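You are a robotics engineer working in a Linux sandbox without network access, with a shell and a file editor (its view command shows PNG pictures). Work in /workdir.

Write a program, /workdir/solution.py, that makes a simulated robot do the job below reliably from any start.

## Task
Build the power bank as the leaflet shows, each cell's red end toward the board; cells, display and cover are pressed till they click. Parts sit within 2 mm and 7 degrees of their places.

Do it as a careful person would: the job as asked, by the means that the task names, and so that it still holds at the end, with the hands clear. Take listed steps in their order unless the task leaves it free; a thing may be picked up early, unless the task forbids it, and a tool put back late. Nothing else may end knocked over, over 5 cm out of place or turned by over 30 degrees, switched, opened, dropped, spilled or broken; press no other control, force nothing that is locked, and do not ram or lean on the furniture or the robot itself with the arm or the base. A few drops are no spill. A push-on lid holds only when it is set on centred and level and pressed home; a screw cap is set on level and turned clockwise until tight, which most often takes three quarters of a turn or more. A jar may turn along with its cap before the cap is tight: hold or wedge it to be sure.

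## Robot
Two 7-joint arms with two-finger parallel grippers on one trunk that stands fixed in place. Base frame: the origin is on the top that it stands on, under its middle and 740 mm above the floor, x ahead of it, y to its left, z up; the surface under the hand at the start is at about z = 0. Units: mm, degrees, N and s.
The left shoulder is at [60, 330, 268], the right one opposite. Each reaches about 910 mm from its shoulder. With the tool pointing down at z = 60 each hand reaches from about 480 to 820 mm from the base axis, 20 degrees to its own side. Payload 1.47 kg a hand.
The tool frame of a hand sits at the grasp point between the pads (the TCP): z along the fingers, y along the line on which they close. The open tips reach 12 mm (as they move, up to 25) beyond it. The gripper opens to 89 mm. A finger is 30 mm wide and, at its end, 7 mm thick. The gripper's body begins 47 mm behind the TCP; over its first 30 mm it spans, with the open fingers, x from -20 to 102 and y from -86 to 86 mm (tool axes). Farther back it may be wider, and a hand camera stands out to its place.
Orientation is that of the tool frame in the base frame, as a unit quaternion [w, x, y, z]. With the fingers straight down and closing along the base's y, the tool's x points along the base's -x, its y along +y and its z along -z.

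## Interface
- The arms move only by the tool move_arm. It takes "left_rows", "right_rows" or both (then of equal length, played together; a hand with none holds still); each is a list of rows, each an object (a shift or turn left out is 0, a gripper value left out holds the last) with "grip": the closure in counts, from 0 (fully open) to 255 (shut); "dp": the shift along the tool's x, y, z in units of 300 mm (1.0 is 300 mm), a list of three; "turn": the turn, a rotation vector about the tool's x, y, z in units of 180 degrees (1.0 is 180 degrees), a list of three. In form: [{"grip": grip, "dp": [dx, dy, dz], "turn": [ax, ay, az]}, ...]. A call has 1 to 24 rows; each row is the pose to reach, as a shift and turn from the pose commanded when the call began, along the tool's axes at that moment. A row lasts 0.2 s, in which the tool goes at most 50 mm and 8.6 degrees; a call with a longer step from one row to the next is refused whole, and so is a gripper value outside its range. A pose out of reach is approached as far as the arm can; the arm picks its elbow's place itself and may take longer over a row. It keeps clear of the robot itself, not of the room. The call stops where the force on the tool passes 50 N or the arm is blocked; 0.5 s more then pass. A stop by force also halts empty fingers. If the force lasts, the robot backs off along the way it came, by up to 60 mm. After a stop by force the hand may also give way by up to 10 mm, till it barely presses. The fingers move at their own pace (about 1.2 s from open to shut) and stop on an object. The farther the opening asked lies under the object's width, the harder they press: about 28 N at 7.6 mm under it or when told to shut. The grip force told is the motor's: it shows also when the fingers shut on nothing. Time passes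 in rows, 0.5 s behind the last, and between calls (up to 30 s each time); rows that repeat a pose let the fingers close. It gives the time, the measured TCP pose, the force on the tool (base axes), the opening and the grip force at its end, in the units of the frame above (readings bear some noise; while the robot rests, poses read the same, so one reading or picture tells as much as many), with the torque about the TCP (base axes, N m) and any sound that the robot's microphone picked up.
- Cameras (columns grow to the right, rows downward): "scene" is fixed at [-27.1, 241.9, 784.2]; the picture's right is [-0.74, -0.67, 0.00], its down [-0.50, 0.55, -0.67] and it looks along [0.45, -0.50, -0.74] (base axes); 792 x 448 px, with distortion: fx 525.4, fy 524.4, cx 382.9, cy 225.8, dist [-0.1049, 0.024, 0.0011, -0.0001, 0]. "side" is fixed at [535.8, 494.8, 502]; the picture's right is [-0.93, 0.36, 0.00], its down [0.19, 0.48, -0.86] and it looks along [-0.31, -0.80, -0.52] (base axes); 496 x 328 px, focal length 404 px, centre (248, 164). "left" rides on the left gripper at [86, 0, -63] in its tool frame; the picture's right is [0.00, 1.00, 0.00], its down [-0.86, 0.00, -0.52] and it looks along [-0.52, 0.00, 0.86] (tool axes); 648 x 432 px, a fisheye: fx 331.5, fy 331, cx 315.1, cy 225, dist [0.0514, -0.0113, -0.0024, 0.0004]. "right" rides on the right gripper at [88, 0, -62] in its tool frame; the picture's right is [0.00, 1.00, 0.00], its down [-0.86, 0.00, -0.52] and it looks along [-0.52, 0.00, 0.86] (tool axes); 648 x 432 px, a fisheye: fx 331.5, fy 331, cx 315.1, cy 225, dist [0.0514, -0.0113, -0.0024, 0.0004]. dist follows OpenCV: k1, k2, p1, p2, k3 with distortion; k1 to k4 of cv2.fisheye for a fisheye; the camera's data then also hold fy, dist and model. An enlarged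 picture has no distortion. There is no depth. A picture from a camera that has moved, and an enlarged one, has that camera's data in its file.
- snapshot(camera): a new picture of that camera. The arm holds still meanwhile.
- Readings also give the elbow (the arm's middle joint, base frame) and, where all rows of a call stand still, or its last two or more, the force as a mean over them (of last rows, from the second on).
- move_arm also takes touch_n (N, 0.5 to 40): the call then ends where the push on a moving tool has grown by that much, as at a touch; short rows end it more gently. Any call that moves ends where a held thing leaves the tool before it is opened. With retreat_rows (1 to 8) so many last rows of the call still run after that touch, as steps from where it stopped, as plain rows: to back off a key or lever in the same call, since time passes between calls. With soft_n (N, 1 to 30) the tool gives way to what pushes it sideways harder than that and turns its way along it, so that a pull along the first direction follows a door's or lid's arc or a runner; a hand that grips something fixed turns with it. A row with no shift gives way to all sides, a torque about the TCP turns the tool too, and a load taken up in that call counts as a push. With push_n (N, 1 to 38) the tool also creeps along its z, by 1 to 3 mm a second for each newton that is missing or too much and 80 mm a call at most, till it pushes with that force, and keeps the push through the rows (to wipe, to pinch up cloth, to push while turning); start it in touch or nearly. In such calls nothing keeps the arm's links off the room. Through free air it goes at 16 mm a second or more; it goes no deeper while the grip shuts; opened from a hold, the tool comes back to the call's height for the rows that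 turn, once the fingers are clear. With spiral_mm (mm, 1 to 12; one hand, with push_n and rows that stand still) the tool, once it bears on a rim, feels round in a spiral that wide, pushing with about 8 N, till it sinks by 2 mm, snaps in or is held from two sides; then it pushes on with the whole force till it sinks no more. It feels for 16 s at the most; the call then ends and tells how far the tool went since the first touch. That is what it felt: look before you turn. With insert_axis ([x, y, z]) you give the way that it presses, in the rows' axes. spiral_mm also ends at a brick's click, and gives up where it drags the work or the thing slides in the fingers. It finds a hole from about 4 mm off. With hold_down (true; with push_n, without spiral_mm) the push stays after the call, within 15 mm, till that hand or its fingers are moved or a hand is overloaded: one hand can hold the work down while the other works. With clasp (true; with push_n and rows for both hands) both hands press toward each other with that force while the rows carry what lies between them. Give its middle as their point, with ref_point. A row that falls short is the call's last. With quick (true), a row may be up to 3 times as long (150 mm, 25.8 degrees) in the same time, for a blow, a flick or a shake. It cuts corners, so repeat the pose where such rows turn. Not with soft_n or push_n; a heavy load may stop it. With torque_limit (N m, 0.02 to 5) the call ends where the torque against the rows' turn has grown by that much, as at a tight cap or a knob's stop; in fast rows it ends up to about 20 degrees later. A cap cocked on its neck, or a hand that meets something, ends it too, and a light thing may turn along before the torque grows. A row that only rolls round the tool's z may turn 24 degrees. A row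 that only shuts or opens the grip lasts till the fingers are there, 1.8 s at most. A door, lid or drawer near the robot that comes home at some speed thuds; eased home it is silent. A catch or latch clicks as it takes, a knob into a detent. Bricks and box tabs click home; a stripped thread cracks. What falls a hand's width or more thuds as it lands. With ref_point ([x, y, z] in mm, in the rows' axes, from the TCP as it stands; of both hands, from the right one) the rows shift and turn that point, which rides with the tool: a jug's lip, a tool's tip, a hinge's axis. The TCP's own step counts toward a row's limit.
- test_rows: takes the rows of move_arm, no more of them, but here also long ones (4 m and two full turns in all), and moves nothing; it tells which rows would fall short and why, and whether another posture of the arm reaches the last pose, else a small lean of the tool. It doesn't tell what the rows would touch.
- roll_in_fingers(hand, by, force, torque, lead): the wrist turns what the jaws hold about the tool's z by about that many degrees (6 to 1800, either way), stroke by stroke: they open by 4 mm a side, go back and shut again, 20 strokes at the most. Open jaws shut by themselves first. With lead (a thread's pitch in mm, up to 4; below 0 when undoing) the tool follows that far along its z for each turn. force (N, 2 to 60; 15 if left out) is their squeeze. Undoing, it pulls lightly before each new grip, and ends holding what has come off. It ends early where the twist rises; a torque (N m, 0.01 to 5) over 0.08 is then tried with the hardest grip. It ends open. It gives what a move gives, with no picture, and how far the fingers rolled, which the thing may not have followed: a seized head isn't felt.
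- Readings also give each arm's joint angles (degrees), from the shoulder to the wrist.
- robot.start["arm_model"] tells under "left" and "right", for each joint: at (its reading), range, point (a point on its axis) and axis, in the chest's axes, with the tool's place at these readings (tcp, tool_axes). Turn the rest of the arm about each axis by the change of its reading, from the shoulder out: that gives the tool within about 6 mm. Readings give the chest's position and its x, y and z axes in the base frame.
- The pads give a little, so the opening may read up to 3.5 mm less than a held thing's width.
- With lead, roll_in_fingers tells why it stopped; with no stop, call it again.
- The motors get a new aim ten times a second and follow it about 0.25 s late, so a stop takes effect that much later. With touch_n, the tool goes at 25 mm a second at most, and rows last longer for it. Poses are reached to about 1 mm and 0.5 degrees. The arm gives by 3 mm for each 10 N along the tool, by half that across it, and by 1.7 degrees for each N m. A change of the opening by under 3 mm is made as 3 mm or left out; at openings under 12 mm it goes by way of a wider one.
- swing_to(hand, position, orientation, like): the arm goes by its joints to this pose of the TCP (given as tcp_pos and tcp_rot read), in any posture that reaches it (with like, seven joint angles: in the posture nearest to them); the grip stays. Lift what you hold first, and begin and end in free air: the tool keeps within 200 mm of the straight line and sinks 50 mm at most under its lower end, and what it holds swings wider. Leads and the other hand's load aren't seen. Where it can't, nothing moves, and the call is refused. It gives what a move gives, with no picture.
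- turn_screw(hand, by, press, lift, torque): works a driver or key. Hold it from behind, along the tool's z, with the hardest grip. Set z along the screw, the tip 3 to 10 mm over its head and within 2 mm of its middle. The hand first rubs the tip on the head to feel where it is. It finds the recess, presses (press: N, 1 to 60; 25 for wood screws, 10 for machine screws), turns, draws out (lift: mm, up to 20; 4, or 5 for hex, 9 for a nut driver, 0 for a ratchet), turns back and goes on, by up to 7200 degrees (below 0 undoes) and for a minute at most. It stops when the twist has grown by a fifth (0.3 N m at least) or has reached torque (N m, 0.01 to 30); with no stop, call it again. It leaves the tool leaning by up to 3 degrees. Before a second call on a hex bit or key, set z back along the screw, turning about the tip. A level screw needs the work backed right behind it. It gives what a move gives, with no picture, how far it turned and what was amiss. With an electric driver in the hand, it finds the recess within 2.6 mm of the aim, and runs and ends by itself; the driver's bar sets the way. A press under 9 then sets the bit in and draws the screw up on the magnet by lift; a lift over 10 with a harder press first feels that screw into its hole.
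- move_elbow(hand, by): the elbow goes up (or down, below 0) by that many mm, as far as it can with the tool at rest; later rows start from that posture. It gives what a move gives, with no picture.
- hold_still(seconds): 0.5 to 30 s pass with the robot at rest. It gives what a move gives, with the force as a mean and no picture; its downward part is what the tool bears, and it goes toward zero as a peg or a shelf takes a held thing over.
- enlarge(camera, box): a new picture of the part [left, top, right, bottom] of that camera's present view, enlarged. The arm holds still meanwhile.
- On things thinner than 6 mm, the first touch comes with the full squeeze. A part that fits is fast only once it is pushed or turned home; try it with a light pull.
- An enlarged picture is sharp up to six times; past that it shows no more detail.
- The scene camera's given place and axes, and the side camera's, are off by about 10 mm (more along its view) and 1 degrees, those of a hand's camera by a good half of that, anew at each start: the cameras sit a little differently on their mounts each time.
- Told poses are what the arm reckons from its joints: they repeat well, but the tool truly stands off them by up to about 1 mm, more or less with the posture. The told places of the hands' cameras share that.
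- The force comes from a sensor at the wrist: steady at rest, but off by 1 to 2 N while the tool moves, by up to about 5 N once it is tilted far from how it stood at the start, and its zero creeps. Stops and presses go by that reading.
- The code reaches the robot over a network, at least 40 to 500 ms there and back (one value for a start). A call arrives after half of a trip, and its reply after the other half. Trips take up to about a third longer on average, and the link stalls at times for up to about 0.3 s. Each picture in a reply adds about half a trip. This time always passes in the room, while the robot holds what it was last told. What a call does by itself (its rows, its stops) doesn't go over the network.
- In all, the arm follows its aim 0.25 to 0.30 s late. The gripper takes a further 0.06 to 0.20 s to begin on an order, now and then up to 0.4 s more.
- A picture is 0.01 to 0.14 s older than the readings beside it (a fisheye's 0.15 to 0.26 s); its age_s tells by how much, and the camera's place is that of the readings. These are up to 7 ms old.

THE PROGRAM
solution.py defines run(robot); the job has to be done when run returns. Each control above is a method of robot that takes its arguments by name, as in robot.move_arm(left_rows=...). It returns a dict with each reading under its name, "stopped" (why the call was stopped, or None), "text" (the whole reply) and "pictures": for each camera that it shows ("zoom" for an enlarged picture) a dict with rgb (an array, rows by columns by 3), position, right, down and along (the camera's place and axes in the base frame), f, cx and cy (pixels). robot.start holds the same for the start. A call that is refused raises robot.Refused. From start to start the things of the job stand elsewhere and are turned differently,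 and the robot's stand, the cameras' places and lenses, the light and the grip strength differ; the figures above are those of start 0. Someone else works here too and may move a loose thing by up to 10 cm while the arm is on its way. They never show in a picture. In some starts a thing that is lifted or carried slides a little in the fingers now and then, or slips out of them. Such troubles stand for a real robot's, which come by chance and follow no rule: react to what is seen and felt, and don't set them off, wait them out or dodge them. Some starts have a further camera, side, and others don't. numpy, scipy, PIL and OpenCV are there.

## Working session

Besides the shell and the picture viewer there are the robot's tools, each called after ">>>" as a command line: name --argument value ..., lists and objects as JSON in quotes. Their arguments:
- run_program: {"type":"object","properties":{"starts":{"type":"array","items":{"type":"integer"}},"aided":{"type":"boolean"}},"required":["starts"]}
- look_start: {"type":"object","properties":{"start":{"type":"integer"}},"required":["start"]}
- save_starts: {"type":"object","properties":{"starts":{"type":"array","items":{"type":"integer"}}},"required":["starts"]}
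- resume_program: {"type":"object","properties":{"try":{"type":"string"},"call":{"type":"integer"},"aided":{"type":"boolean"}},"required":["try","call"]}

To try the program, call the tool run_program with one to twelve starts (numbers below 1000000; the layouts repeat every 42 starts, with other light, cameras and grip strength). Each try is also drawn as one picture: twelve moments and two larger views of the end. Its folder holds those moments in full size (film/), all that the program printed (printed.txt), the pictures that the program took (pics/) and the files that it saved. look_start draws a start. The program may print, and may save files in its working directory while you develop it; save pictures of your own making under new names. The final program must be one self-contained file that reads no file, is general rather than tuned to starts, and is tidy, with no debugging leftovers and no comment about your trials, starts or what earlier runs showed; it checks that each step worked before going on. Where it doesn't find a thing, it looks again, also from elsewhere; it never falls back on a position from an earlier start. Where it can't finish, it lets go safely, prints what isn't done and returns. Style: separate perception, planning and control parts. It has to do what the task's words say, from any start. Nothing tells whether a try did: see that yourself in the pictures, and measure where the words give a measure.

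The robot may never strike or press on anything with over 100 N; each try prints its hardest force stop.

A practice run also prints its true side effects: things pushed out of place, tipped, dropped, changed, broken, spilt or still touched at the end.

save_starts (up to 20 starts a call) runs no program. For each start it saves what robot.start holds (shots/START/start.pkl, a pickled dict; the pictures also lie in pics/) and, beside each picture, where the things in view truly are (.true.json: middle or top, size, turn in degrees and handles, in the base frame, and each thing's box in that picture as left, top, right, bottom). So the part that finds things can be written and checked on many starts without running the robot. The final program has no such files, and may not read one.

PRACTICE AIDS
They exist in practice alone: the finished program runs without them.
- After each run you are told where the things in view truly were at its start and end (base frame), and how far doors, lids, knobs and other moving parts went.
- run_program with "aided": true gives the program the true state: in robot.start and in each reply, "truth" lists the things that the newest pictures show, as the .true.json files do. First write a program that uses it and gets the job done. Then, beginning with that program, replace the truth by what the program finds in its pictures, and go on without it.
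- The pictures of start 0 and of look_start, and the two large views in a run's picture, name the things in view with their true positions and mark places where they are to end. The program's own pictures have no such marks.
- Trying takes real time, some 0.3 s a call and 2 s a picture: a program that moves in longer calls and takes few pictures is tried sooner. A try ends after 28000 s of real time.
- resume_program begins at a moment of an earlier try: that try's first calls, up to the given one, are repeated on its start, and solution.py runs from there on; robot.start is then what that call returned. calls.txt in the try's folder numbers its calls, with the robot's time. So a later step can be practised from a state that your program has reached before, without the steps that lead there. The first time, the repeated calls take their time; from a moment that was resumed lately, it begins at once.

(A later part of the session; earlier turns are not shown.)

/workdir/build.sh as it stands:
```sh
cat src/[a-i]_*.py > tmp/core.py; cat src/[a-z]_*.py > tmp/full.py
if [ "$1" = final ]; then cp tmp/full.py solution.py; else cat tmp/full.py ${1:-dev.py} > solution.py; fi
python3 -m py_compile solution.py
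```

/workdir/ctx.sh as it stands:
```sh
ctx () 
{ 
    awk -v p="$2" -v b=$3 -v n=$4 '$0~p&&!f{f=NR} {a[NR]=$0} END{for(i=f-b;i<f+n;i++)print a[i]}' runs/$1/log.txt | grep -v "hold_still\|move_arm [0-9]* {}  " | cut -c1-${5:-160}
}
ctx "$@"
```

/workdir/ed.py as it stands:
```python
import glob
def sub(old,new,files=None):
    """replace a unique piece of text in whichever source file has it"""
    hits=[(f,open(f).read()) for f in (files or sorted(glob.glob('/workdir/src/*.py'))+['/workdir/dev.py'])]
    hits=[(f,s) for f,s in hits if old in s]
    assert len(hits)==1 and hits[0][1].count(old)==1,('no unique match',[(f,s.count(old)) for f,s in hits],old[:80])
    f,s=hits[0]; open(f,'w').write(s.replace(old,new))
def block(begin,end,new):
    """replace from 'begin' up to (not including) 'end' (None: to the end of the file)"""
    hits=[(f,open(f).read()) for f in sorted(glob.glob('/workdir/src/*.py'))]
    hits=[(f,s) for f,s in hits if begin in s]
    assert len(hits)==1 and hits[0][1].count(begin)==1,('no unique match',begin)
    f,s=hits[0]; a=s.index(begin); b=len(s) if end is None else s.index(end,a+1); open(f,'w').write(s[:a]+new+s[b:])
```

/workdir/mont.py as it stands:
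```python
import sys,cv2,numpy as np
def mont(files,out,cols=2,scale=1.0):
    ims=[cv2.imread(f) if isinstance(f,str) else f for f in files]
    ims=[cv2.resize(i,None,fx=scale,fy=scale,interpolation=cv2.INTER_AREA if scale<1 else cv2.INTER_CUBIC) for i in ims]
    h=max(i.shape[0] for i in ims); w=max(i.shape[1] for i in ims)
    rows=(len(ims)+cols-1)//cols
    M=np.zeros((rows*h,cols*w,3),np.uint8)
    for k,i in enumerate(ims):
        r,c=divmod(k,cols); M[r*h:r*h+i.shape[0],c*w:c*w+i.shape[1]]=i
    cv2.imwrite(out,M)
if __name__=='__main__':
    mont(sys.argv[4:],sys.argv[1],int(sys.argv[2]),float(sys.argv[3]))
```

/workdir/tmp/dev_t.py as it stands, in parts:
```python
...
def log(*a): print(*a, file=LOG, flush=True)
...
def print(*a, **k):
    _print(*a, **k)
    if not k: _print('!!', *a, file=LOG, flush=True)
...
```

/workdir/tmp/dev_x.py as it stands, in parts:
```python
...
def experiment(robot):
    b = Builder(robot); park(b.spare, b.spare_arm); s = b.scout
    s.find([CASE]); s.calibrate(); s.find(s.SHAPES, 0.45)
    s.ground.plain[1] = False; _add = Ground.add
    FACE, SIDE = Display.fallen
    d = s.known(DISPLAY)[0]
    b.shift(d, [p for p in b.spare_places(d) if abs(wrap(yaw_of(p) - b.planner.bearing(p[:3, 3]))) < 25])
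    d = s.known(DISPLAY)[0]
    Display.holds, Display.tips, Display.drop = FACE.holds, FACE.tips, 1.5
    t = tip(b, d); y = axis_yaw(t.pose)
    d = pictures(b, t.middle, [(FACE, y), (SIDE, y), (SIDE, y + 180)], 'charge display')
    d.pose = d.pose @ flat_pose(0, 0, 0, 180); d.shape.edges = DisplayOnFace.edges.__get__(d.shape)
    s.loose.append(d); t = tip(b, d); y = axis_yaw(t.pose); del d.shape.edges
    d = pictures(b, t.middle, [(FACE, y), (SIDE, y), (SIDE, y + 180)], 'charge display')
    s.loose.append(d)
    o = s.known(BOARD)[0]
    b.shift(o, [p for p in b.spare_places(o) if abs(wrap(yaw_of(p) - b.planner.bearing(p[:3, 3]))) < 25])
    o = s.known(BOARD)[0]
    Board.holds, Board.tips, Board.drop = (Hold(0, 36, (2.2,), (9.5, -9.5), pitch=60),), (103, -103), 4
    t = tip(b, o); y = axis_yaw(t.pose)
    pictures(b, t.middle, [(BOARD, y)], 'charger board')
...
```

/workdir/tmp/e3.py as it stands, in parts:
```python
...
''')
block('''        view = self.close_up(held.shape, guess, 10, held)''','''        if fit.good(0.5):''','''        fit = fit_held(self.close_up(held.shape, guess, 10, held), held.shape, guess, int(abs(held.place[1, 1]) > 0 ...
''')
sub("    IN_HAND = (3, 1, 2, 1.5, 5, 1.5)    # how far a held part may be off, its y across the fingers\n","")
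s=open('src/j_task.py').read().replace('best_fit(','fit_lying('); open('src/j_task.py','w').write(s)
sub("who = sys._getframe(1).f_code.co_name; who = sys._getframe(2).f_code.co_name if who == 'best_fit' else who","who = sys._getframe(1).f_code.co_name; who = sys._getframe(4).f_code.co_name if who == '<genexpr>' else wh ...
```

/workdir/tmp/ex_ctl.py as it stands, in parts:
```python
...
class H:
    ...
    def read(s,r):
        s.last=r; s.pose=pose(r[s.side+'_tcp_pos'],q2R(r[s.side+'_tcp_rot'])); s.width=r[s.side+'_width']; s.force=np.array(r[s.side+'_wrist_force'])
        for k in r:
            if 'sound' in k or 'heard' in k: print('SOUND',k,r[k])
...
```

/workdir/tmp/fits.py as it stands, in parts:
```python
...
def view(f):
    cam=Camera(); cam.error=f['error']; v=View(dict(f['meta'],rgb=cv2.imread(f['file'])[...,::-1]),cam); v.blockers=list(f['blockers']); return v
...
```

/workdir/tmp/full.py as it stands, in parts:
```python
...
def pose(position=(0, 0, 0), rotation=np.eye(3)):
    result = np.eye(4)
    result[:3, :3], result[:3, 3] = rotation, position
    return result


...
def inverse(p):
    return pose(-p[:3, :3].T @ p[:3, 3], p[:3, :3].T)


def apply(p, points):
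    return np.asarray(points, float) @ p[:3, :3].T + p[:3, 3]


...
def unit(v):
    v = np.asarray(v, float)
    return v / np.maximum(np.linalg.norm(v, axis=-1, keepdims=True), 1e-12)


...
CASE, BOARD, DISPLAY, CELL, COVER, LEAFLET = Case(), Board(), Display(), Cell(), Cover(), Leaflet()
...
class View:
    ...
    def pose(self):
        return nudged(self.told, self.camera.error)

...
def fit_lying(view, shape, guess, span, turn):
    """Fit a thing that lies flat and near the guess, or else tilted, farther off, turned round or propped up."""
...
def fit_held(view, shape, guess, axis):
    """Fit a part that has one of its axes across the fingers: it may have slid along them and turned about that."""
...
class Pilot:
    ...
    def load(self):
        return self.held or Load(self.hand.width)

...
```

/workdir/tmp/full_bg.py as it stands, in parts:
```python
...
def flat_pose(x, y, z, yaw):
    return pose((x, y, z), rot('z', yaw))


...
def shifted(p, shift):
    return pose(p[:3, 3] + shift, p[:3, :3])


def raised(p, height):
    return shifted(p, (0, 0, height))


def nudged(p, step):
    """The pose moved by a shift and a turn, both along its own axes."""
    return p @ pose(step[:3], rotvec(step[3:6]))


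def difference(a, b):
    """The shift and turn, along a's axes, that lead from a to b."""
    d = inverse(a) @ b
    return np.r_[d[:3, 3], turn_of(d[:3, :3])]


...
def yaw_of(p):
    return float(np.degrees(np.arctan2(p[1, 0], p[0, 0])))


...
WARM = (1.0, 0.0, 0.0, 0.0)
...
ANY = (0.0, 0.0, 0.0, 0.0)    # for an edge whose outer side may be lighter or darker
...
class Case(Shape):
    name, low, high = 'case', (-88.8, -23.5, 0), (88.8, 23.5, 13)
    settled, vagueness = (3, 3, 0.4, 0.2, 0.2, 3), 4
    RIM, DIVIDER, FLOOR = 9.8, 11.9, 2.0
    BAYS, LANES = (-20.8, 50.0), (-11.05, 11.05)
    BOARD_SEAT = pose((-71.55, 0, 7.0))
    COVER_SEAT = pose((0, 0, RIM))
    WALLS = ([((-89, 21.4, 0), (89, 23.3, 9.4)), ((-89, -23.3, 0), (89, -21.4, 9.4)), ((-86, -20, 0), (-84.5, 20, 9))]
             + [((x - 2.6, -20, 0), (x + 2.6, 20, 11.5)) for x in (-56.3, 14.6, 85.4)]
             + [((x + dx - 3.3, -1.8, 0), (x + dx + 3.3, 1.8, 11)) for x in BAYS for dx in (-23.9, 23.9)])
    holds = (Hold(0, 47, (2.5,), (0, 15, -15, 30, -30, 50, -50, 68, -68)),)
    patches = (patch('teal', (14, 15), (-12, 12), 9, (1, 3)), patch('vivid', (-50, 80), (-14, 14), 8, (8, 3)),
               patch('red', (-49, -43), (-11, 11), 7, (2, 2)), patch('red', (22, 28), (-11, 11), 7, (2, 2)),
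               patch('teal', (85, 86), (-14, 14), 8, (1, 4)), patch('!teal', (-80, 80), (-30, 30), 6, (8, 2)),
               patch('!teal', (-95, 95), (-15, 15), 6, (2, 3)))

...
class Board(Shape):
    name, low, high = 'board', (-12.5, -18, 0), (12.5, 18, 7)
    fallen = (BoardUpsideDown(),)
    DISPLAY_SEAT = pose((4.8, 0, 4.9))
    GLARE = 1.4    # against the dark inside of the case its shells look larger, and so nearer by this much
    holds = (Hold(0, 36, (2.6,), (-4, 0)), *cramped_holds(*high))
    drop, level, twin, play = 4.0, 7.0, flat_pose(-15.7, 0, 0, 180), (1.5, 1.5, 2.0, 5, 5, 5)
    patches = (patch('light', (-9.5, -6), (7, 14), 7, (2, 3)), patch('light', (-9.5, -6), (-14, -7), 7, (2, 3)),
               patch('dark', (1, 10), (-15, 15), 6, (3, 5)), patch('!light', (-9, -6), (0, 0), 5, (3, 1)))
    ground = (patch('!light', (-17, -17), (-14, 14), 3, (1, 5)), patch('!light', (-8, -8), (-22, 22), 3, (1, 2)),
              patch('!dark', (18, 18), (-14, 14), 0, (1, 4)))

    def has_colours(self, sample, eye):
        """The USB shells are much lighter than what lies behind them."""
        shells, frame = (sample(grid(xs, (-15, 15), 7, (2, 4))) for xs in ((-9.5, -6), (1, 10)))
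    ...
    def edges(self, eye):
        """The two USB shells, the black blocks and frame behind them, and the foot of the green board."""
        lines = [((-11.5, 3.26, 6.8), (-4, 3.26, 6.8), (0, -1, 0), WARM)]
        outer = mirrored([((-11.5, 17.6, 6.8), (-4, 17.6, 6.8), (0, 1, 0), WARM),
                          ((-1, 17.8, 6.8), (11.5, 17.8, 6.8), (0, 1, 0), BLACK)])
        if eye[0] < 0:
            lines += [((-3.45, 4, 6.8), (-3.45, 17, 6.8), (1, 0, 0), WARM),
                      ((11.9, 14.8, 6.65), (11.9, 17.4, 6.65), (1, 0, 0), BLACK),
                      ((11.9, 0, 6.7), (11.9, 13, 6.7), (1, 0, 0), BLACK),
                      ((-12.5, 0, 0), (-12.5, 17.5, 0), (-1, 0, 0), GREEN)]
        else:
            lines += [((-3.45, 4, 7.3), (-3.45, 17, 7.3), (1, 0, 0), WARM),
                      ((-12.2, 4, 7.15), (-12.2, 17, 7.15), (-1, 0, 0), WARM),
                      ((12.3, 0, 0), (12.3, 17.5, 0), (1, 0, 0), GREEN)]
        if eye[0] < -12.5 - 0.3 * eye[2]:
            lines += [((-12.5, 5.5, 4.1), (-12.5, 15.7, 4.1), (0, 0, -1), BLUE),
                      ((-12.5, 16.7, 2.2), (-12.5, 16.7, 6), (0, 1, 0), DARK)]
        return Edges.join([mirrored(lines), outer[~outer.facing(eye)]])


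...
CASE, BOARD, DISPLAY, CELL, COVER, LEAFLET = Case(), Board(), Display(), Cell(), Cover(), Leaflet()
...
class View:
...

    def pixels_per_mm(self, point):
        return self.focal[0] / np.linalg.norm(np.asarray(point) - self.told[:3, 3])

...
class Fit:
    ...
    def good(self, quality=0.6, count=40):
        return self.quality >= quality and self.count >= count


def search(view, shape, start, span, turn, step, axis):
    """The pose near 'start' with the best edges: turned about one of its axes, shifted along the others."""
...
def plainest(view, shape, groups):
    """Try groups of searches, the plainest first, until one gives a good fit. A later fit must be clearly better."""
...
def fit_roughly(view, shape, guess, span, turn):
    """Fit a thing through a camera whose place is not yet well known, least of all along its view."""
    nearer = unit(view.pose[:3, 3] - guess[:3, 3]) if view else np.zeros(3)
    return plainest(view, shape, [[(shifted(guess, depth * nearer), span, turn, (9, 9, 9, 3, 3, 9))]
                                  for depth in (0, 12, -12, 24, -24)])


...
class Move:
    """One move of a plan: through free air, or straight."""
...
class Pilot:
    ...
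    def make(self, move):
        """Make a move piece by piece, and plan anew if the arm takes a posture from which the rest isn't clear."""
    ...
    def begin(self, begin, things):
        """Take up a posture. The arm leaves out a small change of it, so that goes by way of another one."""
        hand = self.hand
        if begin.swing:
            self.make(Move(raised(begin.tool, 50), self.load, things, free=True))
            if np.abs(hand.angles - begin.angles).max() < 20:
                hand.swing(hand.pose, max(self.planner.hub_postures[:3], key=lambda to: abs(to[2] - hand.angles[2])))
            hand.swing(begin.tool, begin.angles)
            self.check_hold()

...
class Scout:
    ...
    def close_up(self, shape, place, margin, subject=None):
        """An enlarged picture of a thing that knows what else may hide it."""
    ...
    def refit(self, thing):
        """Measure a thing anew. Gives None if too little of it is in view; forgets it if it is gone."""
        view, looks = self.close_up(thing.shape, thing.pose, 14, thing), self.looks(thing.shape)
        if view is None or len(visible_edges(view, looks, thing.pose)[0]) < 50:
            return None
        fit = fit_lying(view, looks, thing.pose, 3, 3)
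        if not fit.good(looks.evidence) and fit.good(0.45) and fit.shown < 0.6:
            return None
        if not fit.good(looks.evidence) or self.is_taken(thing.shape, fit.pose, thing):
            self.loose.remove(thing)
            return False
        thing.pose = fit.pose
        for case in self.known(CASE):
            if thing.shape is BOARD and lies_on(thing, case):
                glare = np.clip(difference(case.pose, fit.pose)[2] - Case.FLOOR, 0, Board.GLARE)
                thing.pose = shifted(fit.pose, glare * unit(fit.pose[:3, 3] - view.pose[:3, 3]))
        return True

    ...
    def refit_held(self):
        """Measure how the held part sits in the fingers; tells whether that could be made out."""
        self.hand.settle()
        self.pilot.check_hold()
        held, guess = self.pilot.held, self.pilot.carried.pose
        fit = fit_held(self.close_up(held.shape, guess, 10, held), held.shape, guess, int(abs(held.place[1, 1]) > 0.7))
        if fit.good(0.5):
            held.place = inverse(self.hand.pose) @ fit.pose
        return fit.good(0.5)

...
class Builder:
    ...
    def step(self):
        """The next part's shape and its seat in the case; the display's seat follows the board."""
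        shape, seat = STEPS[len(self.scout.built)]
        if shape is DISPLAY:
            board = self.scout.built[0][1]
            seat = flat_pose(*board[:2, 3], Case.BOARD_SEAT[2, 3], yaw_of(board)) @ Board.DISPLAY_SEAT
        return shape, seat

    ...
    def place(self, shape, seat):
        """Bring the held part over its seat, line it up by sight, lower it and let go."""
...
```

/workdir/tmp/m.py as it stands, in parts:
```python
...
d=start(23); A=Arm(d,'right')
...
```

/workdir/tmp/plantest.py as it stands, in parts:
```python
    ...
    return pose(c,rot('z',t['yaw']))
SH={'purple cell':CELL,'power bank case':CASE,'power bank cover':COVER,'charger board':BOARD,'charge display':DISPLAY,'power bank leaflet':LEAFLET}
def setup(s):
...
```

```bash
cd /workdir && cat > tmp/btruth.py <<'EOF'
import sys; sys.path.insert(0,'tmp')
from fits import *
import full
def cases(name='board',tname='charger board'):
    out=[]
    for r in sorted(glob.glob('runs/057*')):
        if not os.path.exists(r+'/truth.pkl'): continue
        F=load(r); T=pickle.load(open(r+'/truth.pkl','rb'))
        for c in sorted({f['call'] for f in F if f['shape']==name and f['who'] in('refit','refit_held')}):
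            fs=[f for f in F if f['call']==c and f['shape']==name]; f=fs[0]
            t=[x for x in T.get(c) or () if x['name']==tname]
            if not t or f['file'] is None: continue
            out.append((r[5:],c,f,np.array(t[0]['centre'])))
    return out
def evaluate(C,shape=BOARD,show=False):
    R=[]
    for r,c,f,tc in C:
        v=view(f); held=f['who']=='refit_held'
        t=fit_held(v,shape,f['guess'],1 if f['spread'][0]==3 else 0) if held else fit_lying(v,shape,f['guess'],3,3)
        e=apply(t.pose,shape.middle)-tc; ray=unit(v.pose[:3,3]-tc); eye=apply(inverse(t.pose),v.pose[:3,3])
        kind=('held' if held else 'case' if np.linalg.norm(f['guess'][:3,3]-F0.get(r,f['guess'][:3,3]))>90 and 0 else 'lying')+('R' if eye[0]>0 else 'F')
        R.append((r,c,kind,t.quality,t.count,e@ray,np.linalg.norm(e-ray*(e@ray)),np.linalg.norm(eye),getattr(t,'bloom',0),tc[1]))
    return R
F0={}
if __name__=='__main__':
    for x in evaluate(cases()): print('%s p%d %s q%.2f n%d nearer %.1f across %.1f dist %.0f bloom %.2f y %.0f'%x)
EOF
OMP_NUM_THREADS=1 timeout 500 python3 tmp/btruth.py | awk '{k=$1; if(k!=p){printf "\n%s:",k}; p=k; printf " [%s %s %s %s %s]",$3,$4,$7,$9,($15<-20?"case":"")}'
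```

```text
057_start43: [lyingR q0.99 0.6 1.4 ] [heldR q0.89 -0.6 1.6 case] [heldR q0.88 -1.4 0.7 case] [lyingR q0.99 0.9 0.4 case]
057_start53: [lyingR q1.00 0.2 0.7 ] [heldR q0.97 -2.7 0.3 case] [heldR q0.69 -1.5 0.3 case] [lyingR q1.00 1.4 0.3 case]
057_start58: [lyingF q0.92 -0.5 0.8 ] [heldF q0.94 -1.0 0.8 case] [heldF q0.81 -1.4 0.8 case] [lyingF q0.99 0.6 0.6 case]
057_start84: [lyingF q1.00 -0.2 0.7 ] [heldF q0.66 -0.5 0.7 case] [heldF q0.70 -0.9 0.1 case] [lyingF q0.77 1.6 0.6 case]
057_start85: [lyingR q1.00 -0.4 1.7 ] [heldR q0.84 -0.5 0.4 case] [heldR q0.75 -0.6 0.2 case] [lyingR q1.00 0.7 0.6 case]
057_start92: [lyingR q1.00 -1.0 0.8 ] [heldR q0.72 -0.8 1.2 case] [heldR q0.76 -0.8 1.3 case] [lyingR q0.98 1.9 1.1 case]
057_start95: [lyingR q1.00 -0.5 0.6 ] [heldR q0.92 -0.9 0.5 case] [heldR q0.69 -1.0 0.4 case] [lyingR q1.00 1.4 0.6 case]
057_start96: [lyingF q0.94 -0.3 0.7 ] [heldF q1.00 -1.5 1.0 case] [heldF q1.00 -1.8 0.6 case] [lyingF q0.99 1.2 1.0 case]
057_start97: [lyingF q0.92 -1.0 1.8 ] [heldF q1.00 -1.0 0.9 case] [heldF q1.00 -1.4 0.9 case] [lyingF q1.00 0.7 1.2 case]
057_start98: [lyingF q0.98 -0.5 1.0 ] [heldF q0.98 -1.8 0.7 case] [heldF q0.83 -1.2 0.2 case] [lyingF q0.99 1.0 0.7 case]
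057_start99: [lyingF q0.92 0.2 0.3 ] [heldF q1.00 -0.9 1.0 case] [heldF q1.00 -0.2 0.7 case] [lyingF q1.00 1.8 0.7 case]
```

```bash
cd /workdir && cat > tmp/btruth2.py <<'EOF'
import sys; sys.path.insert(0,'tmp')
from btruth import *
def report(name,tname,shape):
    R=[]
    for r,c,f,tc in cases(name,tname):
        F=[x for x in LOADED.setdefault(r,load('runs/'+r)) if x['call']==c and x['shape']==name]; best=None
        for x in F:
            if best is None or (x['q']>best['q']+0.05 and x['n']>best['n']/2): best=x
        v=view(f); e=apply(best['pose'],shape.middle)-tc; ray=unit(v.pose[:3,3]-tc); side=unit(np.cross(ray,(0,0,1))); up=np.cross(side,ray)
        R.append((f['who']+('/case' if tc[1]<-20 else ''),e@ray,e@side,e@up,e[2]))
    for k in sorted({x[0] for x in R}):
        A=np.array([x[1:] for x in R if x[0]==k]); print(name,k,len(A),'ray,side,up,z mean',A.mean(0),'sd',A.std(0))
LOADED={}
report('board','charger board',BOARD); report('display','charge display',DISPLAY); report('case','power bank case',CASE)
EOF
OMP_NUM_THREADS=1 timeout 500 python3 tmp/btruth2.py; cat tmp/o1.txt
```

```text
board refit 11 ray,side,up,z mean [-0.33  0.24 -0.5  -0.55] sd [0.46 0.7  0.59 0.54]
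board refit/case 11 ray,side,up,z mean [ 1.22  0.08 -0.05  0.99] sd [0.42 0.58 0.49 0.45]
board refit_held/case 22 ray,side,up,z mean [-1.11  0.12  0.03 -0.81] sd [0.53 0.6  0.5  0.54]
display refit 11 ray,side,up,z mean [-0.22  0.01 -0.12 -0.26] sd [0.64 0.69 0.57 0.75]
display refit/case 11 ray,side,up,z mean [ 0.03  0.1  -0.01  0.02] sd [0.5  0.61 0.5  0.53]
display refit_held/case 22 ray,side,up,z mean [ 0.21  0.16 -0.18  0.  ] sd [0.45 0.63 0.48 0.51]
case refit/case 68 ray,side,up,z mean [-0.42  0.05 -0.1  -0.48] sd [0.41 0.58 0.52 0.44]
case refit_held/case 1 ray,side,up,z mean [ 0.3  -0.12 -0.28  0.03] sd [0. 0. 0. 0.]
```

```bash
cd /workdir && cat > tmp/e73.py <<'EOF'
from ed import *
sub("((-12.2, 4, 7.15), (-12.2, 17, 7.15), (-1, 0, 0), WARM),","((-12.2, 4, 7.15), (-12.2, 17, 7.15), (-1, 0, 0), ANY),")
sub("""    GLARE = 1.4    # against the dark inside of the case its shells look larger, and so nearer by this much
""","""    GLARE = 1.6    # against the dark inside of the case its shells look larger, and so nearer by this much
    SHADE = 0.8    # between the fingers they look smaller, and so farther by this much
""")
sub("""    def pixels_per_mm(self, point):
""","""    def farther(self, place, length):
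        \"\"\"A pose shifted along the line of sight.\"\"\"
        return shifted(place, length * unit(place[:3, 3] - self.pose[:3, 3]))

    def pixels_per_mm(self, point):
""")
sub("thing.pose = shifted(fit.pose, glare * unit(fit.pose[:3, 3] - view.pose[:3, 3]))","thing.pose = view.farther(fit.pose, glare)")
sub("""        fit = fit_held(self.close_up(held.shape, guess, 10, held), held.shape, guess, int(abs(held.place[1, 1]) > 0.7))
        if fit.good(0.5):
            held.place = inverse(self.hand.pose) @ fit.pose
""","""        view = self.close_up(held.shape, guess, 10, held)
        fit = fit_held(view, held.shape, guess, int(abs(held.place[1, 1]) > 0.7))
        if fit.good(0.5):
            held.place = inverse(self.hand.pose) @ view.farther(fit.pose, -Board.SHADE * (held.shape is BOARD))
""")
sub("""    nearer = unit(view.pose[:3, 3] - guess[:3, 3]) if view else np.zeros(3)
    return plainest(view, shape, [[(shifted(guess, depth * nearer), span, turn, (9, 9, 9, 3, 3, 9))]
                                  for depth in (0, 12, -12, 24, -24)])
""","""    return plainest(view, shape, [[(view.farther(guess, depth) if view else guess, span, turn, (9, 9, 9, 3, 3, 9))]
                                  for depth in (0, -12, 12, -24, 24)])
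""")
EOF
PYTHONPATH=. python3 tmp/e73.py && sh build.sh && OMP_NUM_THREADS=1 timeout 500 python3 tmp/btruth.py | awk '{k=$1; if(k!=p){printf "\n%s:",k}; p=k; printf " [%s %s %s %s]",$3,$4,$7,$9}' | grep R; cat tmp/o1.txt
```

```text
057_start43: [lyingR q0.95 0.6 1.4] [heldR q0.89 -0.6 1.6] [heldR q0.88 -1.4 0.7] [lyingR q0.99 0.9 0.4]
057_start53: [lyingR q1.00 0.1 0.7] [heldR q0.97 -2.7 0.3] [heldR q0.69 -1.5 0.3] [lyingR q1.00 1.4 0.3]
057_start85: [lyingR q1.00 -0.4 1.7] [heldR q0.84 -0.5 0.4] [heldR q0.75 -0.6 0.2] [lyingR q1.00 0.7 0.6]
057_start92: [lyingR q1.00 -1.1 0.8] [heldR q0.72 -0.8 1.2] [heldR q0.76 -0.8 1.3] [lyingR q0.93 1.7 1.0]
057_start95: [lyingR q1.00 -0.6 0.6] [heldR q0.92 -0.9 0.5] [heldR q0.69 -1.0 0.4] [lyingR q1.00 1.4 0.6]
```

```bash
cd /workdir && cat > tmp/rest2.py <<'EOF'
import sys; sys.path.insert(0,'tmp')
from fits import *
import re
cur=Board.edges
def warm(self,eye):
    e=cur(self,eye); e.colour=np.where(e.colour.any(axis=1)[:,None],e.colour,np.array(WARM)); return e
R={'any':[], 'warm':[]}
for r in sorted(glob.glob('runs/03[5-9]*')+glob.glob('runs/04[0169]*')+glob.glob('runs/05[67]*')):
    try: F=load(r); L=open(r+'/log.txt').read().split('\n')
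    except Exception: continue
    seen=set()
    for i,l in enumerate(L):
        if l.startswith('rests_on board') and 'refit board' in L[i-1]:
            c=int(re.search(r'fit p(\d+)',L[i-1]).group(1)); f=[f for f in F if f['call']==c and f['shape']=='board'][0]
            if f['file'] is None: continue
            v=view(f)
            if apply(inverse(f['guess']),v.pose[:3,3])[0]<0: continue
            s=r[5:].ljust(12)
            for n,e in (('warm',warm),('any',cur)):
                Board.edges=e; t=fit_lying(v,BOARD,f['guess'],3,3); d=difference(f['guess'],v.farther(t.pose,1.6)); R[n].append(d); s+=' | q%.2f %s'%(t.quality,d.round(1))
            print(s)
for n in R: print(n,np.mean(R[n],0),np.std(R[n],0))
EOF
OMP_NUM_THREADS=1 timeout 500 python3 tmp/rest2.py; cat tmp/o1.txt
```

```text
036_start16  | q1.00 [ 0.6 -0.3  0.4  0.   0.   0.2] | q1.00 [ 0.6 -0.3  0.4  0.   0.   0.3]
036_start17  | q0.97 [ 0.7  0.1  0.3  0.   0.  -0.1] | q0.97 [ 0.7  0.1  0.3  0.   0.  -0.1]
038_start48  | q0.97 [ 0.9 -0.4  0.3  0.5  1.  -0. ] | q0.96 [ 0.9 -0.4  0.5  0.4  3.6  0.1]
039_start53  | q1.00 [ 0.6 -0.2  0.5 -0.   0.  -0.1] | q1.00 [ 0.6 -0.2  0.5  0.   0.  -0.1]
040_start50  | q0.96 [ 1.1 -0.1  0.9  0.   0.   0.5] | q0.96 [ 1.1 -0.1  0.9  0.   0.   0.5]
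041_start58  | q0.97 [ 0.6 -0.3  0.8  0.   0.  -0. ] | q0.97 [ 0.6 -0.3  0.8  0.   0.   0. ]
046_start71  | q0.88 [ 1.8  0.   0.7  0.   0.  -0.1] | q0.99 [ 1.8  0.1  0.7  0.   0.  -0.4]
046_start71  | q0.97 [ 0.7  0.1  0.7 -0.   0.   0.4] | q0.97 [ 0.7  0.1  0.7 -0.   0.   0.4]
049_start43  | q1.00 [-0.   0.2 -0.3  0.  -0.  -0.2] | q1.00 [ 0.   0.2 -0.3  0.  -0.  -0.2]
056_start85  | q0.99 [ 0.2 -0.  -0.1  0.  -0.  -0.5] | q0.99 [ 0.3 -0.  -0.1  0.  -0.  -0.5]
056_start92  | q0.97 [ 1.5 -0.1  0.5  1.1  1.1  0.3] | q0.97 [ 1.5 -0.1  0.5  1.1  1.2  0.3]
056_start92  | q0.94 [1.4 0.1 0.8 0.  0.  0.4] | q0.94 [1.4 0.1 0.8 0.  0.  0.4]
056_start92  | q0.98 [ 0.8 -0.3  0.3  0.   0.   0.1] | q0.98 [ 0.8 -0.3  0.3  0.   0.   0.1]
056_start95  | q1.00 [ 0.7  0.1  0.4  0.   0.  -0.3] | q1.00 [ 0.7  0.1  0.4  0.   0.  -0.3]
057_start43  | q0.99 [-0.2 -0.3 -0.4  0.  -0.  -0.3] | q0.99 [-0.2 -0.3 -0.5  0.  -0.  -0.3]
057_start53  | q1.00 [ 0.9 -0.4  0.6 -0.   0.   0.1] | q1.00 [ 0.9 -0.4  0.6 -0.   0.   0.1]
057_start85  | q1.00 [ 0.2  0.3 -0.3  0.  -0.  -0.4] | q1.00 [ 0.2  0.3 -0.3  0.  -0.  -0.4]
057_start92  | q0.98 [ 1.1 -0.2  0.2  1.2  1.6 -0.2] | q0.93 [ 1.  -0.3  0.1  0.   0.   0.3]
057_start95  | q1.00 [ 0.4  0.2  0.2  0.   0.  -0.2] | q1.00 [ 0.4  0.2  0.2  0.   0.  -0.2]
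any [ 0.74 -0.08  0.35  0.08  0.25 -0.  ] [0.48 0.22 0.39 0.26 0.84 0.3 ]
warm [ 0.74 -0.08  0.34  0.15  0.2  -0.02] [0.49 0.22 0.39 0.36 0.47 0.28]
```

```bash
cd /workdir && sed -i 's/    GLARE = 1.6 /    GLARE = 2.0 /' src/b_parts.py && sh build.sh && grep -n "GLARE =" solution.py; cat tmp/o1.txt
```

```text
388:    GLARE = 2.0    # against the dark inside of the case its shells look larger, and so nearer by this much
```

>>> resume_program --try "057_start71" --call 92

```text
start 71: the program ran to its end; ended at 947 s after 420 calls; force stops 0; side effects: none; picture: runs/059_start71/film.png
truly, at the start (base frame, mm): power bank case middle [203.0, -129.0, 7.0], turned -45.0 degrees; charger board middle [302.0, 72.0, 14.0], turned -109.0 degrees; purple cell middle [458.0, -267.0, 9.0], turned 174.0 degrees; purple cell middle [260.0, -319.0, 9.0], turned -18.0 degrees; purple cell middle [346.0, -428.0, 9.0], turned -46.0 degrees; purple cell middle [541.0, -402.0, 9.0], turned -134.0 degrees; charge display middle [372.0, 48.0, 14.0], turned -109.0 degrees; power bank cover middle [454.0, -138.0, 10.0], turned -90.0 degrees; cell mat middle [399.0, -323.0, 4.0], turned -90.0 degrees; black work mat middle [404.0, -138.0, 2.0], turned -90.0 degrees; small parts mat middle [334.0, 61.0, 5.0], turned -109.0 degrees; power bank leaflet middle [641.0, -107.0, 133.0], turned -87.0 degrees; scrap tray middle [399.0, 213.0, 11.0], turned -90.0 degrees
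truly, at the end (base frame, mm): power bank case middle [207.0, -120.0, 7.0], turned -46.0 degrees; charger board middle [157.0, -69.0, 11.0], turned -46.0 degrees; purple cell middle [200.0, -97.0, 11.0], turned -46.0 degrees; purple cell middle [184.0, -113.0, 11.0], turned -46.0 degrees; purple cell middle [233.0, -164.0, 11.0], turned -46.0 degrees; purple cell middle [249.0, -149.0, 11.0], turned -47.0 degrees; charge display middle [160.0, -72.0, 16.0], turned -46.0 degrees; power bank cover middle [207.0, -120.0, 17.0], turned -46.0 degrees; small parts mat middle [334.0, 61.0, 5.0], turned -109.0 degrees; black work mat middle [404.0, -138.0, 2.0], turned -90.0 degrees; power bank leaflet middle [641.0, -107.0, 133.0], turned -87.0 degrees; scrap tray middle [399.0, 213.0, 11.0], turned -90.0 degrees; cell mat middle [399.0, -323.0, 4.0], turned -90.0 degrees; phone cover middle [369.0, 398.0, 29.0], turned -90.0 degrees; blue battery middle [429.0, 590.0, 14.0], turned -90.0 degrees; green parts mat middle [389.0, 590.0, 5.0], turned -90.0 degrees
board: the board lies askew
cell: the fingers met something on the way to the cell
cell: the cell lies askew
cover: the cover slipped out of the fingers
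cover: stopped in row 1 (right hand): the held thing left the tool; the commanded pose is now the measured one
The power bank is built.
calls 420 pictures 123 cpu 86
```

```bash
cd /workdir && bash ctx.sh 059_start71 '!! board' 14 3 | grep -v "span 2 \|span 5 " | cut -c1-180; echo; bash ctx.sh 059_start71 'fingers met' 12 3 | cut -c1-180; echo;  bash ctx.sh 059_start71 'cell lies askew' 16 6 | cut -c1-180; echo; bash ctx.sh 059_start71 'cover slipped' 6 12 | cut -c1-180
```

```text
  fit p49 refit_held board span 10 q 0.69 n 236 (152.3 -75.8 14.7 | 0.2 0.4 -46.2) d [-0.9 -0.1 -0.3  0.3  0.1 -0.4]
  fit p50 refit case span 3 q 0.89 n 537 (203.0 -127.3 -0.6 | 0.1 0.3 -45.7) d [-0.1 -0.1 -0.1  0.  -0.  -0. ]
  fit p50 refit case span 3 q 0.89 n 537 (203.0 -127.3 -0.6 | 0.2 0.3 -45.7) d [-0.1 -0.1 -0.1  0.1 -0.  -0. ]
  #122 move_arm 3 {'touch_n': 4.0}  [155.5 -77.2  39.9] w 35.5 F [ 0.4 -0.7  2.4]    
  #123 move_arm 1 {} grip 139 [155.7 -78.2  38.9] w 40.8 F [ 0.  -0.5  0.1]    
  fit p51 refit case span 3 q 0.96 n 502 (202.8 -126.4 -0.4 | 0.1 0.2 -45.6) d [-0.8  0.5  0.3  0.  -0.   0.1]
  fit p52 refit board span 3 q 0.94 n 178 (155.3 -77.9 9.0 | 0.1 0.2 -44.8) d [3.6 0.1 2.1 0.  0.  0.8]
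  fit p52 refit board span 3 q 0.94 n 178 (155.4 -77.9 9.0 | 0.7 1.2 -45.3) d [3.7 0.1 2.1 0.6 0.9 0.3]
rests_on board [2.  0.  0.8 0.  0.  0.8] False
!! board: the board lies askew
> review
  #128 move_arm 1 {} grip 0 [167.8 -88.3  81.5] w 88.8 F [ 0.2 -0.5  0. ]    

  fit p70 refit cell span 3 q 0.73 n 207 (260.3 -319.4 9.3 | 0.0 -0.0 -18.1) d [ 0.2 -1.5 -1.5 -0.  -0.  -0.2]
  fit p70 refit cell span 3 q 0.72 n 207 (260.7 -319.6 9.8 | 0.0 -0.4 -18.2) d [ 0.6 -1.5 -0.9 -0.  -0.4 -0.2]
  fit p70 refit cell span 12 q 0.73 n 207 (260.3 -319.4 9.3 | 0.0 -0.0 -18.1) d [ 0.2 -1.5 -1.5 -0.  -0.  -0.2]
  fit p70 refit cell span 12 q 0.73 n 207 (260.7 -319.6 9.8 | 0.0 -0.4 -18.2) d [ 0.6 -1.5 -0.9 -0.  -0.4 -0.2]
  fit p70 fit_lying cell span 4 q 0.72 n 207 (260.8 -319.6 9.8 | 0.1 -0.5 -18.2) d [-4.3  0.1 -6.4  0.1 -8.4 -0. ]
  fit p70 fit_lying cell span 4 q 0.72 n 207 (260.8 -319.6 9.8 | 0.1 -0.5 -18.2) d [-5.9  0.1 -5.   0.1  7.5 -0. ]
> plan cell(260.3 -319.4 9.3 | 0.0 -0.0 -18.1)
< plan 0.3s cost 6 open 29.4 swing False (261.1 -319.7 31.2 | -180.0 10.0 -18.1)
  #205 move_arm 9 {'touch_n': 4.0}  [ 261.8 -319.7   35.5] w 28.8 F [-0.2 -0.3  0.2]  stopped in row 9 (right hand): the force on the tool changed [  4 -21  -5 
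!! cell: the fingers met something on the way to the cell
> review

  fit p85 refit_held cell span 5 q 0.35 n 171 (196.6 -103.1 26.9 | -8.0 -10.1 -43.8) d [-1.5 -0.1 -4.2 -0.   1.7 -0.4]
  fit p85 refit_held cell span 5 q 0.24 n 207 (190.9 -97.6 32.0 | -8.8 14.2 -48.9) d [ -8.   -1.   -3.    0.1 -10.5  -1.9]
  fit p85 refit_held cell span 5 q 0.27 n 162 (193.5 -99.6 27.1 | -8.5 -17.0 -42.1) d [-6.5  0.1 -1.6  0.   7.7  0.4]
  fit p85 refit_held cell span 10 q 0.66 n 207 (197.4 -103.5 30.9 | -8.0 0.1 -44.9) d [ 0.3 -0.5 -0.3 -0.  -0.   0. ]
  fit p86 refit case span 3 q 0.78 n 290 (204.1 -125.9 -1.1 | -0.1 -0.3 -44.8) d [-0.1  0.1  0.   0.  -0.2  0.2]
  fit p86 refit case span 3 q 0.78 n 290 (204.1 -125.9 -1.1 | -0.1 -0.3 -44.8) d [-0.1  0.1  0.  -0.  -0.2  0.2]
  #263 move_arm 3 {'touch_n': 4.0}  [ 198.6 -100.2   41.6] w 18.5 F [-0.5 -0.3 -0.1]    
  #264 move_arm 1 {} grip 189 [ 198.6 -100.2   41.5] w 23.3 F [-0.7 -0.3  0.2]    
  fit p87 refit case span 3 q 0.79 n 369 (204.8 -127.5 -2.2 | -0.0 -0.4 -44.9) d [ 1.6 -0.6 -1.1  0.1 -0.1 -0.1]
  fit p87 refit case span 3 q 0.82 n 373 (204.8 -127.7 -2.6 | 0.3 -0.7 -44.7) d [ 1.7 -0.7 -1.5  0.4 -0.4  0.1]
  fit p88 refit cell span 3 q 0.76 n 171 (197.3 -102.8 18.1 | -0.0 -0.4 -44.7) d [-1.8  1.1  2.   0.   0.   0.1]
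  fit p88 refit cell span 3 q 0.83 n 171 (196.5 -101.5 19.9 | -0.0 0.8 -44.9) d [-3.3  1.5  3.8 -0.   1.2 -0.1]
rests_on cell [-3.3  1.5 11.1 -0.   1.2 -0.1] False
!! cell: the cell lies askew
> review
  #269 move_arm 1 {} grip 0 [202.7 -96.1  85.8] w 88.8 F [-0.4 -0.6 -0.2]    
  fit p89 refit case span 3 q 0.85 n 459 (205.1 -127.4 -1.9 | 0.0 -0.0 -44.9) d [ 0.2  0.3  0.3  0.1  0.3 -0. ]

> plan cover(454.4 -138.0 3.2 | -0.0 -0.0 -89.9)
< plan 0.2s cost 0 open 58.0 swing False (454.4 -138.0 29.7 | 180.0 -0.0 -89.9)
  #382 move_arm 9 {'touch_n': 4.0}  [ 453.9 -137.8   29.8] w 58.1 F [ 0.2 -0.5  0.2]   [  2  16  23 135 -12  30 125] 
  #383 move_arm 1 {} grip 146 [ 454.1 -138.    30. ] w 47.3 F [ 0.1 -0.3  0.2]    
!! cover: the cover slipped out of the fingers
!! cover: stopped in row 1 (right hand): the held thing left the tool; the commanded pose is now the measured one
> review
  #387 move_arm 1 {} grip 0 [ 454.3 -138.6   86.5] w 88.8 F [-0.2 -0.6 -0.2]    
> sweep
  snapshot p115 (457.1 -151.9 112.3 | 179.9 0.1 -78.9)
  fit p116 examine cover span 8 q 1.00 n 358 (450.2 -138.2 3.5 | 0.0 -0.0 -89.9) d [ 1.2  2.2  2.   0.  -0.   1.8]
< sweep 0.7s leaflet 0.70 (641.8 -105.8 0.0 | 0.0 0.0 -86.4)
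```

```bash
cd /workdir && grep -n "#20[3-9]\|#21[0-9]" -A1 runs/059_start71/log.txt | grep -v "^--" | cut -c1-210 | head -24; grep "calibrated" runs/059_start71/log.txt runs/046_start71/log.txt runs/057_start71/log.txt; python3 tmp/fits.py 059_start71 49 52 70 85 87 88
```

```text
405:  #204 move_arm 4 {}  [ 264.9 -321.6   53.2] w 28.8 F [-0.2 -0.6  0.2]    
406:  #205 move_arm 9 {'touch_n': 4.0}  [ 261.8 -319.7   35.5] w 28.8 F [-0.2 -0.3  0.2]  stopped in row 9 (right hand): the force on the tool changed [  4 -21  -5 174   2  37  16] 
407-!! cell: the fingers met something on the way to the cell
408:  #206 move_arm 5 {}  [ 267.9 -321.9   70.2] w 28.8 F [-0.3 -0.5 -0.3]    
409-> review
410:  #207 move_arm 1 {} grip 0 [ 268.  -321.8   70.1] w 88.8 F [-0.1 -0.4 -0.1]    
411:  #208 move_arm 3 {}  [ 271.2 -326.3  111.9] w 88.8 F [-0.2 -0.2 -0.4]    
412:  #209 hold_still 0 {}  [ 271.5 -326.1  112.1] w 88.8 F [-0.2 -0.3 -0.2]    
413-  fit p71 refit cell span 3 q 0.00 n 171 (261.0 -319.6 9.3 | 0.0 -0.0 -18.1) d [0.7 0.  0.  0.  0.  0. ]
425:  #213 move_arm 1 {} grip 171 [ 271.6 -326.2  112. ] w 29.3 F [ 0.  -0.5 -0.3]    
426:  #214 move_arm 4 {}  [ 251.8 -257.6   84.4] w 29.3 F [-0.2 -0.6 -0.2]    
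427:  #215 hold_still 0 {}  [ 251.8 -257.7   84.4] w 29.3 F [-0.4 -0.5 -0.2]    
428-  fit p74 refit cell span 3 q 0.96 n 171 (243.7 -262.4 9.1 | -0.0 -0.0 -58.5) d [-0.2  0.3 -0.3  0.  -0.  -0. ]
431:  #217 move_arm 4 {}  [ 248.9 -259.2   51.6] w 29.3 F [-0.3 -0.4 -0.2]    
432:  #218 move_arm 9 {'touch_n': 4.0}  [ 246.7 -260.8   29. ] w 29.3 F [-0.3 -0.1  0.2]   [  4 -23  24 176  15  34  70] 
433:  #219 move_arm 1 {} grip 228 [ 246.7 -260.7   29. ] w 18.5 F [ 0.1 -0.7 -0.3]    
434-  #220 move_arm 3 {}  [ 246.3 -260.8   50.7] w 18.5 F [-0.2 -0.5 -0.2]    
runs/059_start71/log.txt:calibrated 6 [4.98, -3.78, 0.13, 0.08, 0.46, 0.31] (202.6 -128.1 -0.2 | 0.1 0.1 -45.3)
runs/046_start71/log.txt:calibrated 6 [4.97, -3.82, -0.05, 0.1, 0.46, 0.28] (202.6 -128.0 -0.0 | 0.1 0.1 -45.3) residual 0.57
runs/057_start71/log.txt:calibrated 6 [4.91, -3.5, -0.25, 0.14, 0.48, 0.13] (202.7 -128.0 0.2 | 0.1 0.2 -45.2)
```

View /workdir/tmp/a.png

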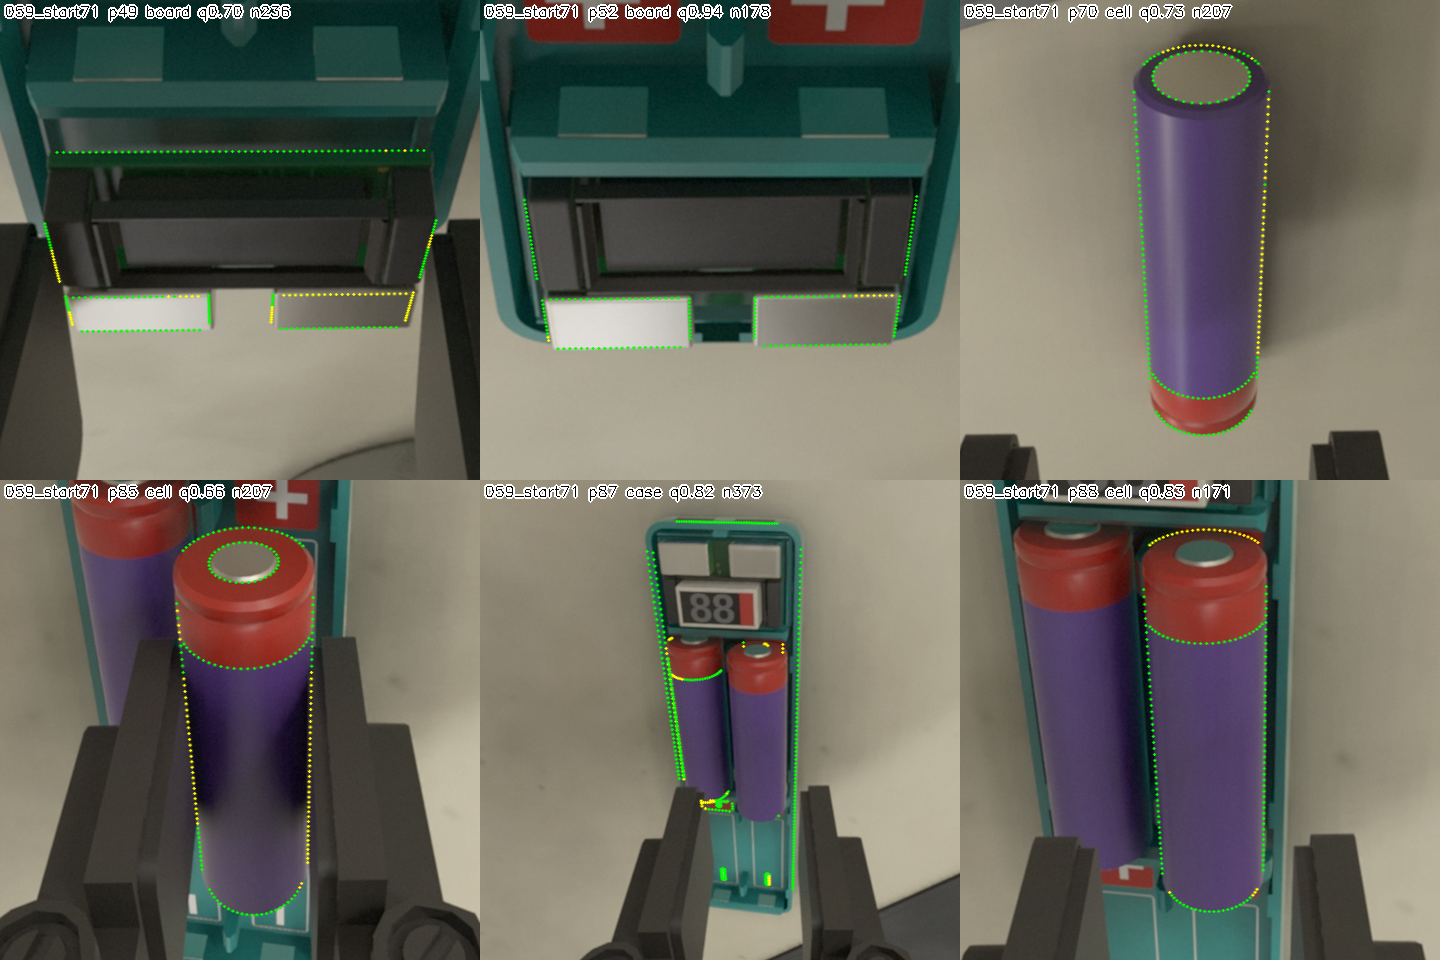

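```bash
cd /workdir && cat > tmp/e74.py <<'EOF'
from ed import *
sub("flat_pose(-15.7, 0, 0, 180), (1.5, 1.5, 2.0, 5, 5, 5)","flat_pose(-15.7, 0, 0, 180), (2.2, 1.5, 2.0, 5, 5, 5)")
sub("""            board = self.scout.built[0][1]
            seat = flat_pose(*board[:2, 3], Case.BOARD_SEAT[2, 3], yaw_of(board)) @ Board.DISPLAY_SEAT
""","""            off = np.clip(difference(Case.BOARD_SEAT, self.scout.built[0][1]), -Case.BOARD_ROOM, Case.BOARD_ROOM)
            seat = nudged(Case.BOARD_SEAT, off) @ Board.DISPLAY_SEAT
""")
sub("""    BOARD_SEAT = pose((-71.55, 0, 7.0))
""","""    BOARD_SEAT = pose((-71.55, 0, 7.0))
    BOARD_ROOM = np.array((1.0, 1.5, 0, 0, 0, 5))    # how far the board can move in its seat, along and about each axis
""")
EOF
PYTHONPATH=. python3 tmp/e74.py && sh build.sh; awk 'length>120' src/*.py; cat tmp/o1.txt; ps aux | grep mc_esc | head -2
```

```text
1151 board [254.2 -52.5  92.4] [ 57.9 -16.9  10.6] [132.8  15.  -78.4 135.5  14.4  62.7 165.3] 89.0 hub True
bad 1 of 1200 59s
agent    14732  0.0  0.0   4320  2620 ?        S    06:42   0:00 grep mc_esc
```

```bash
cd /workdir && cat > tmp/e75.py <<'EOF'
from ed import *
sub("""            self.make(Move(raised(begin.tool, 50), self.load, things, free=True))
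""","""            try:
                self.make(Move(raised(begin.tool, 50), self.load, things, free=True))
            except NoWay:
                self.make(Move(begin.tool, self.load, things, free=True))
""")
EOF
PYTHONPATH=. python3 tmp/e75.py && sh build.sh && OMP_NUM_THREADS=1 timeout 300 python3 tmp/mc_escape.py 3 1200; bash ctx.sh 056_start92 'no way to the seat|no clear way' 14 2 | grep -v " fit " | cut -c1-200
```

```text
bad 0 of 1200 58s
!! cell: there is no clear way
> review
```

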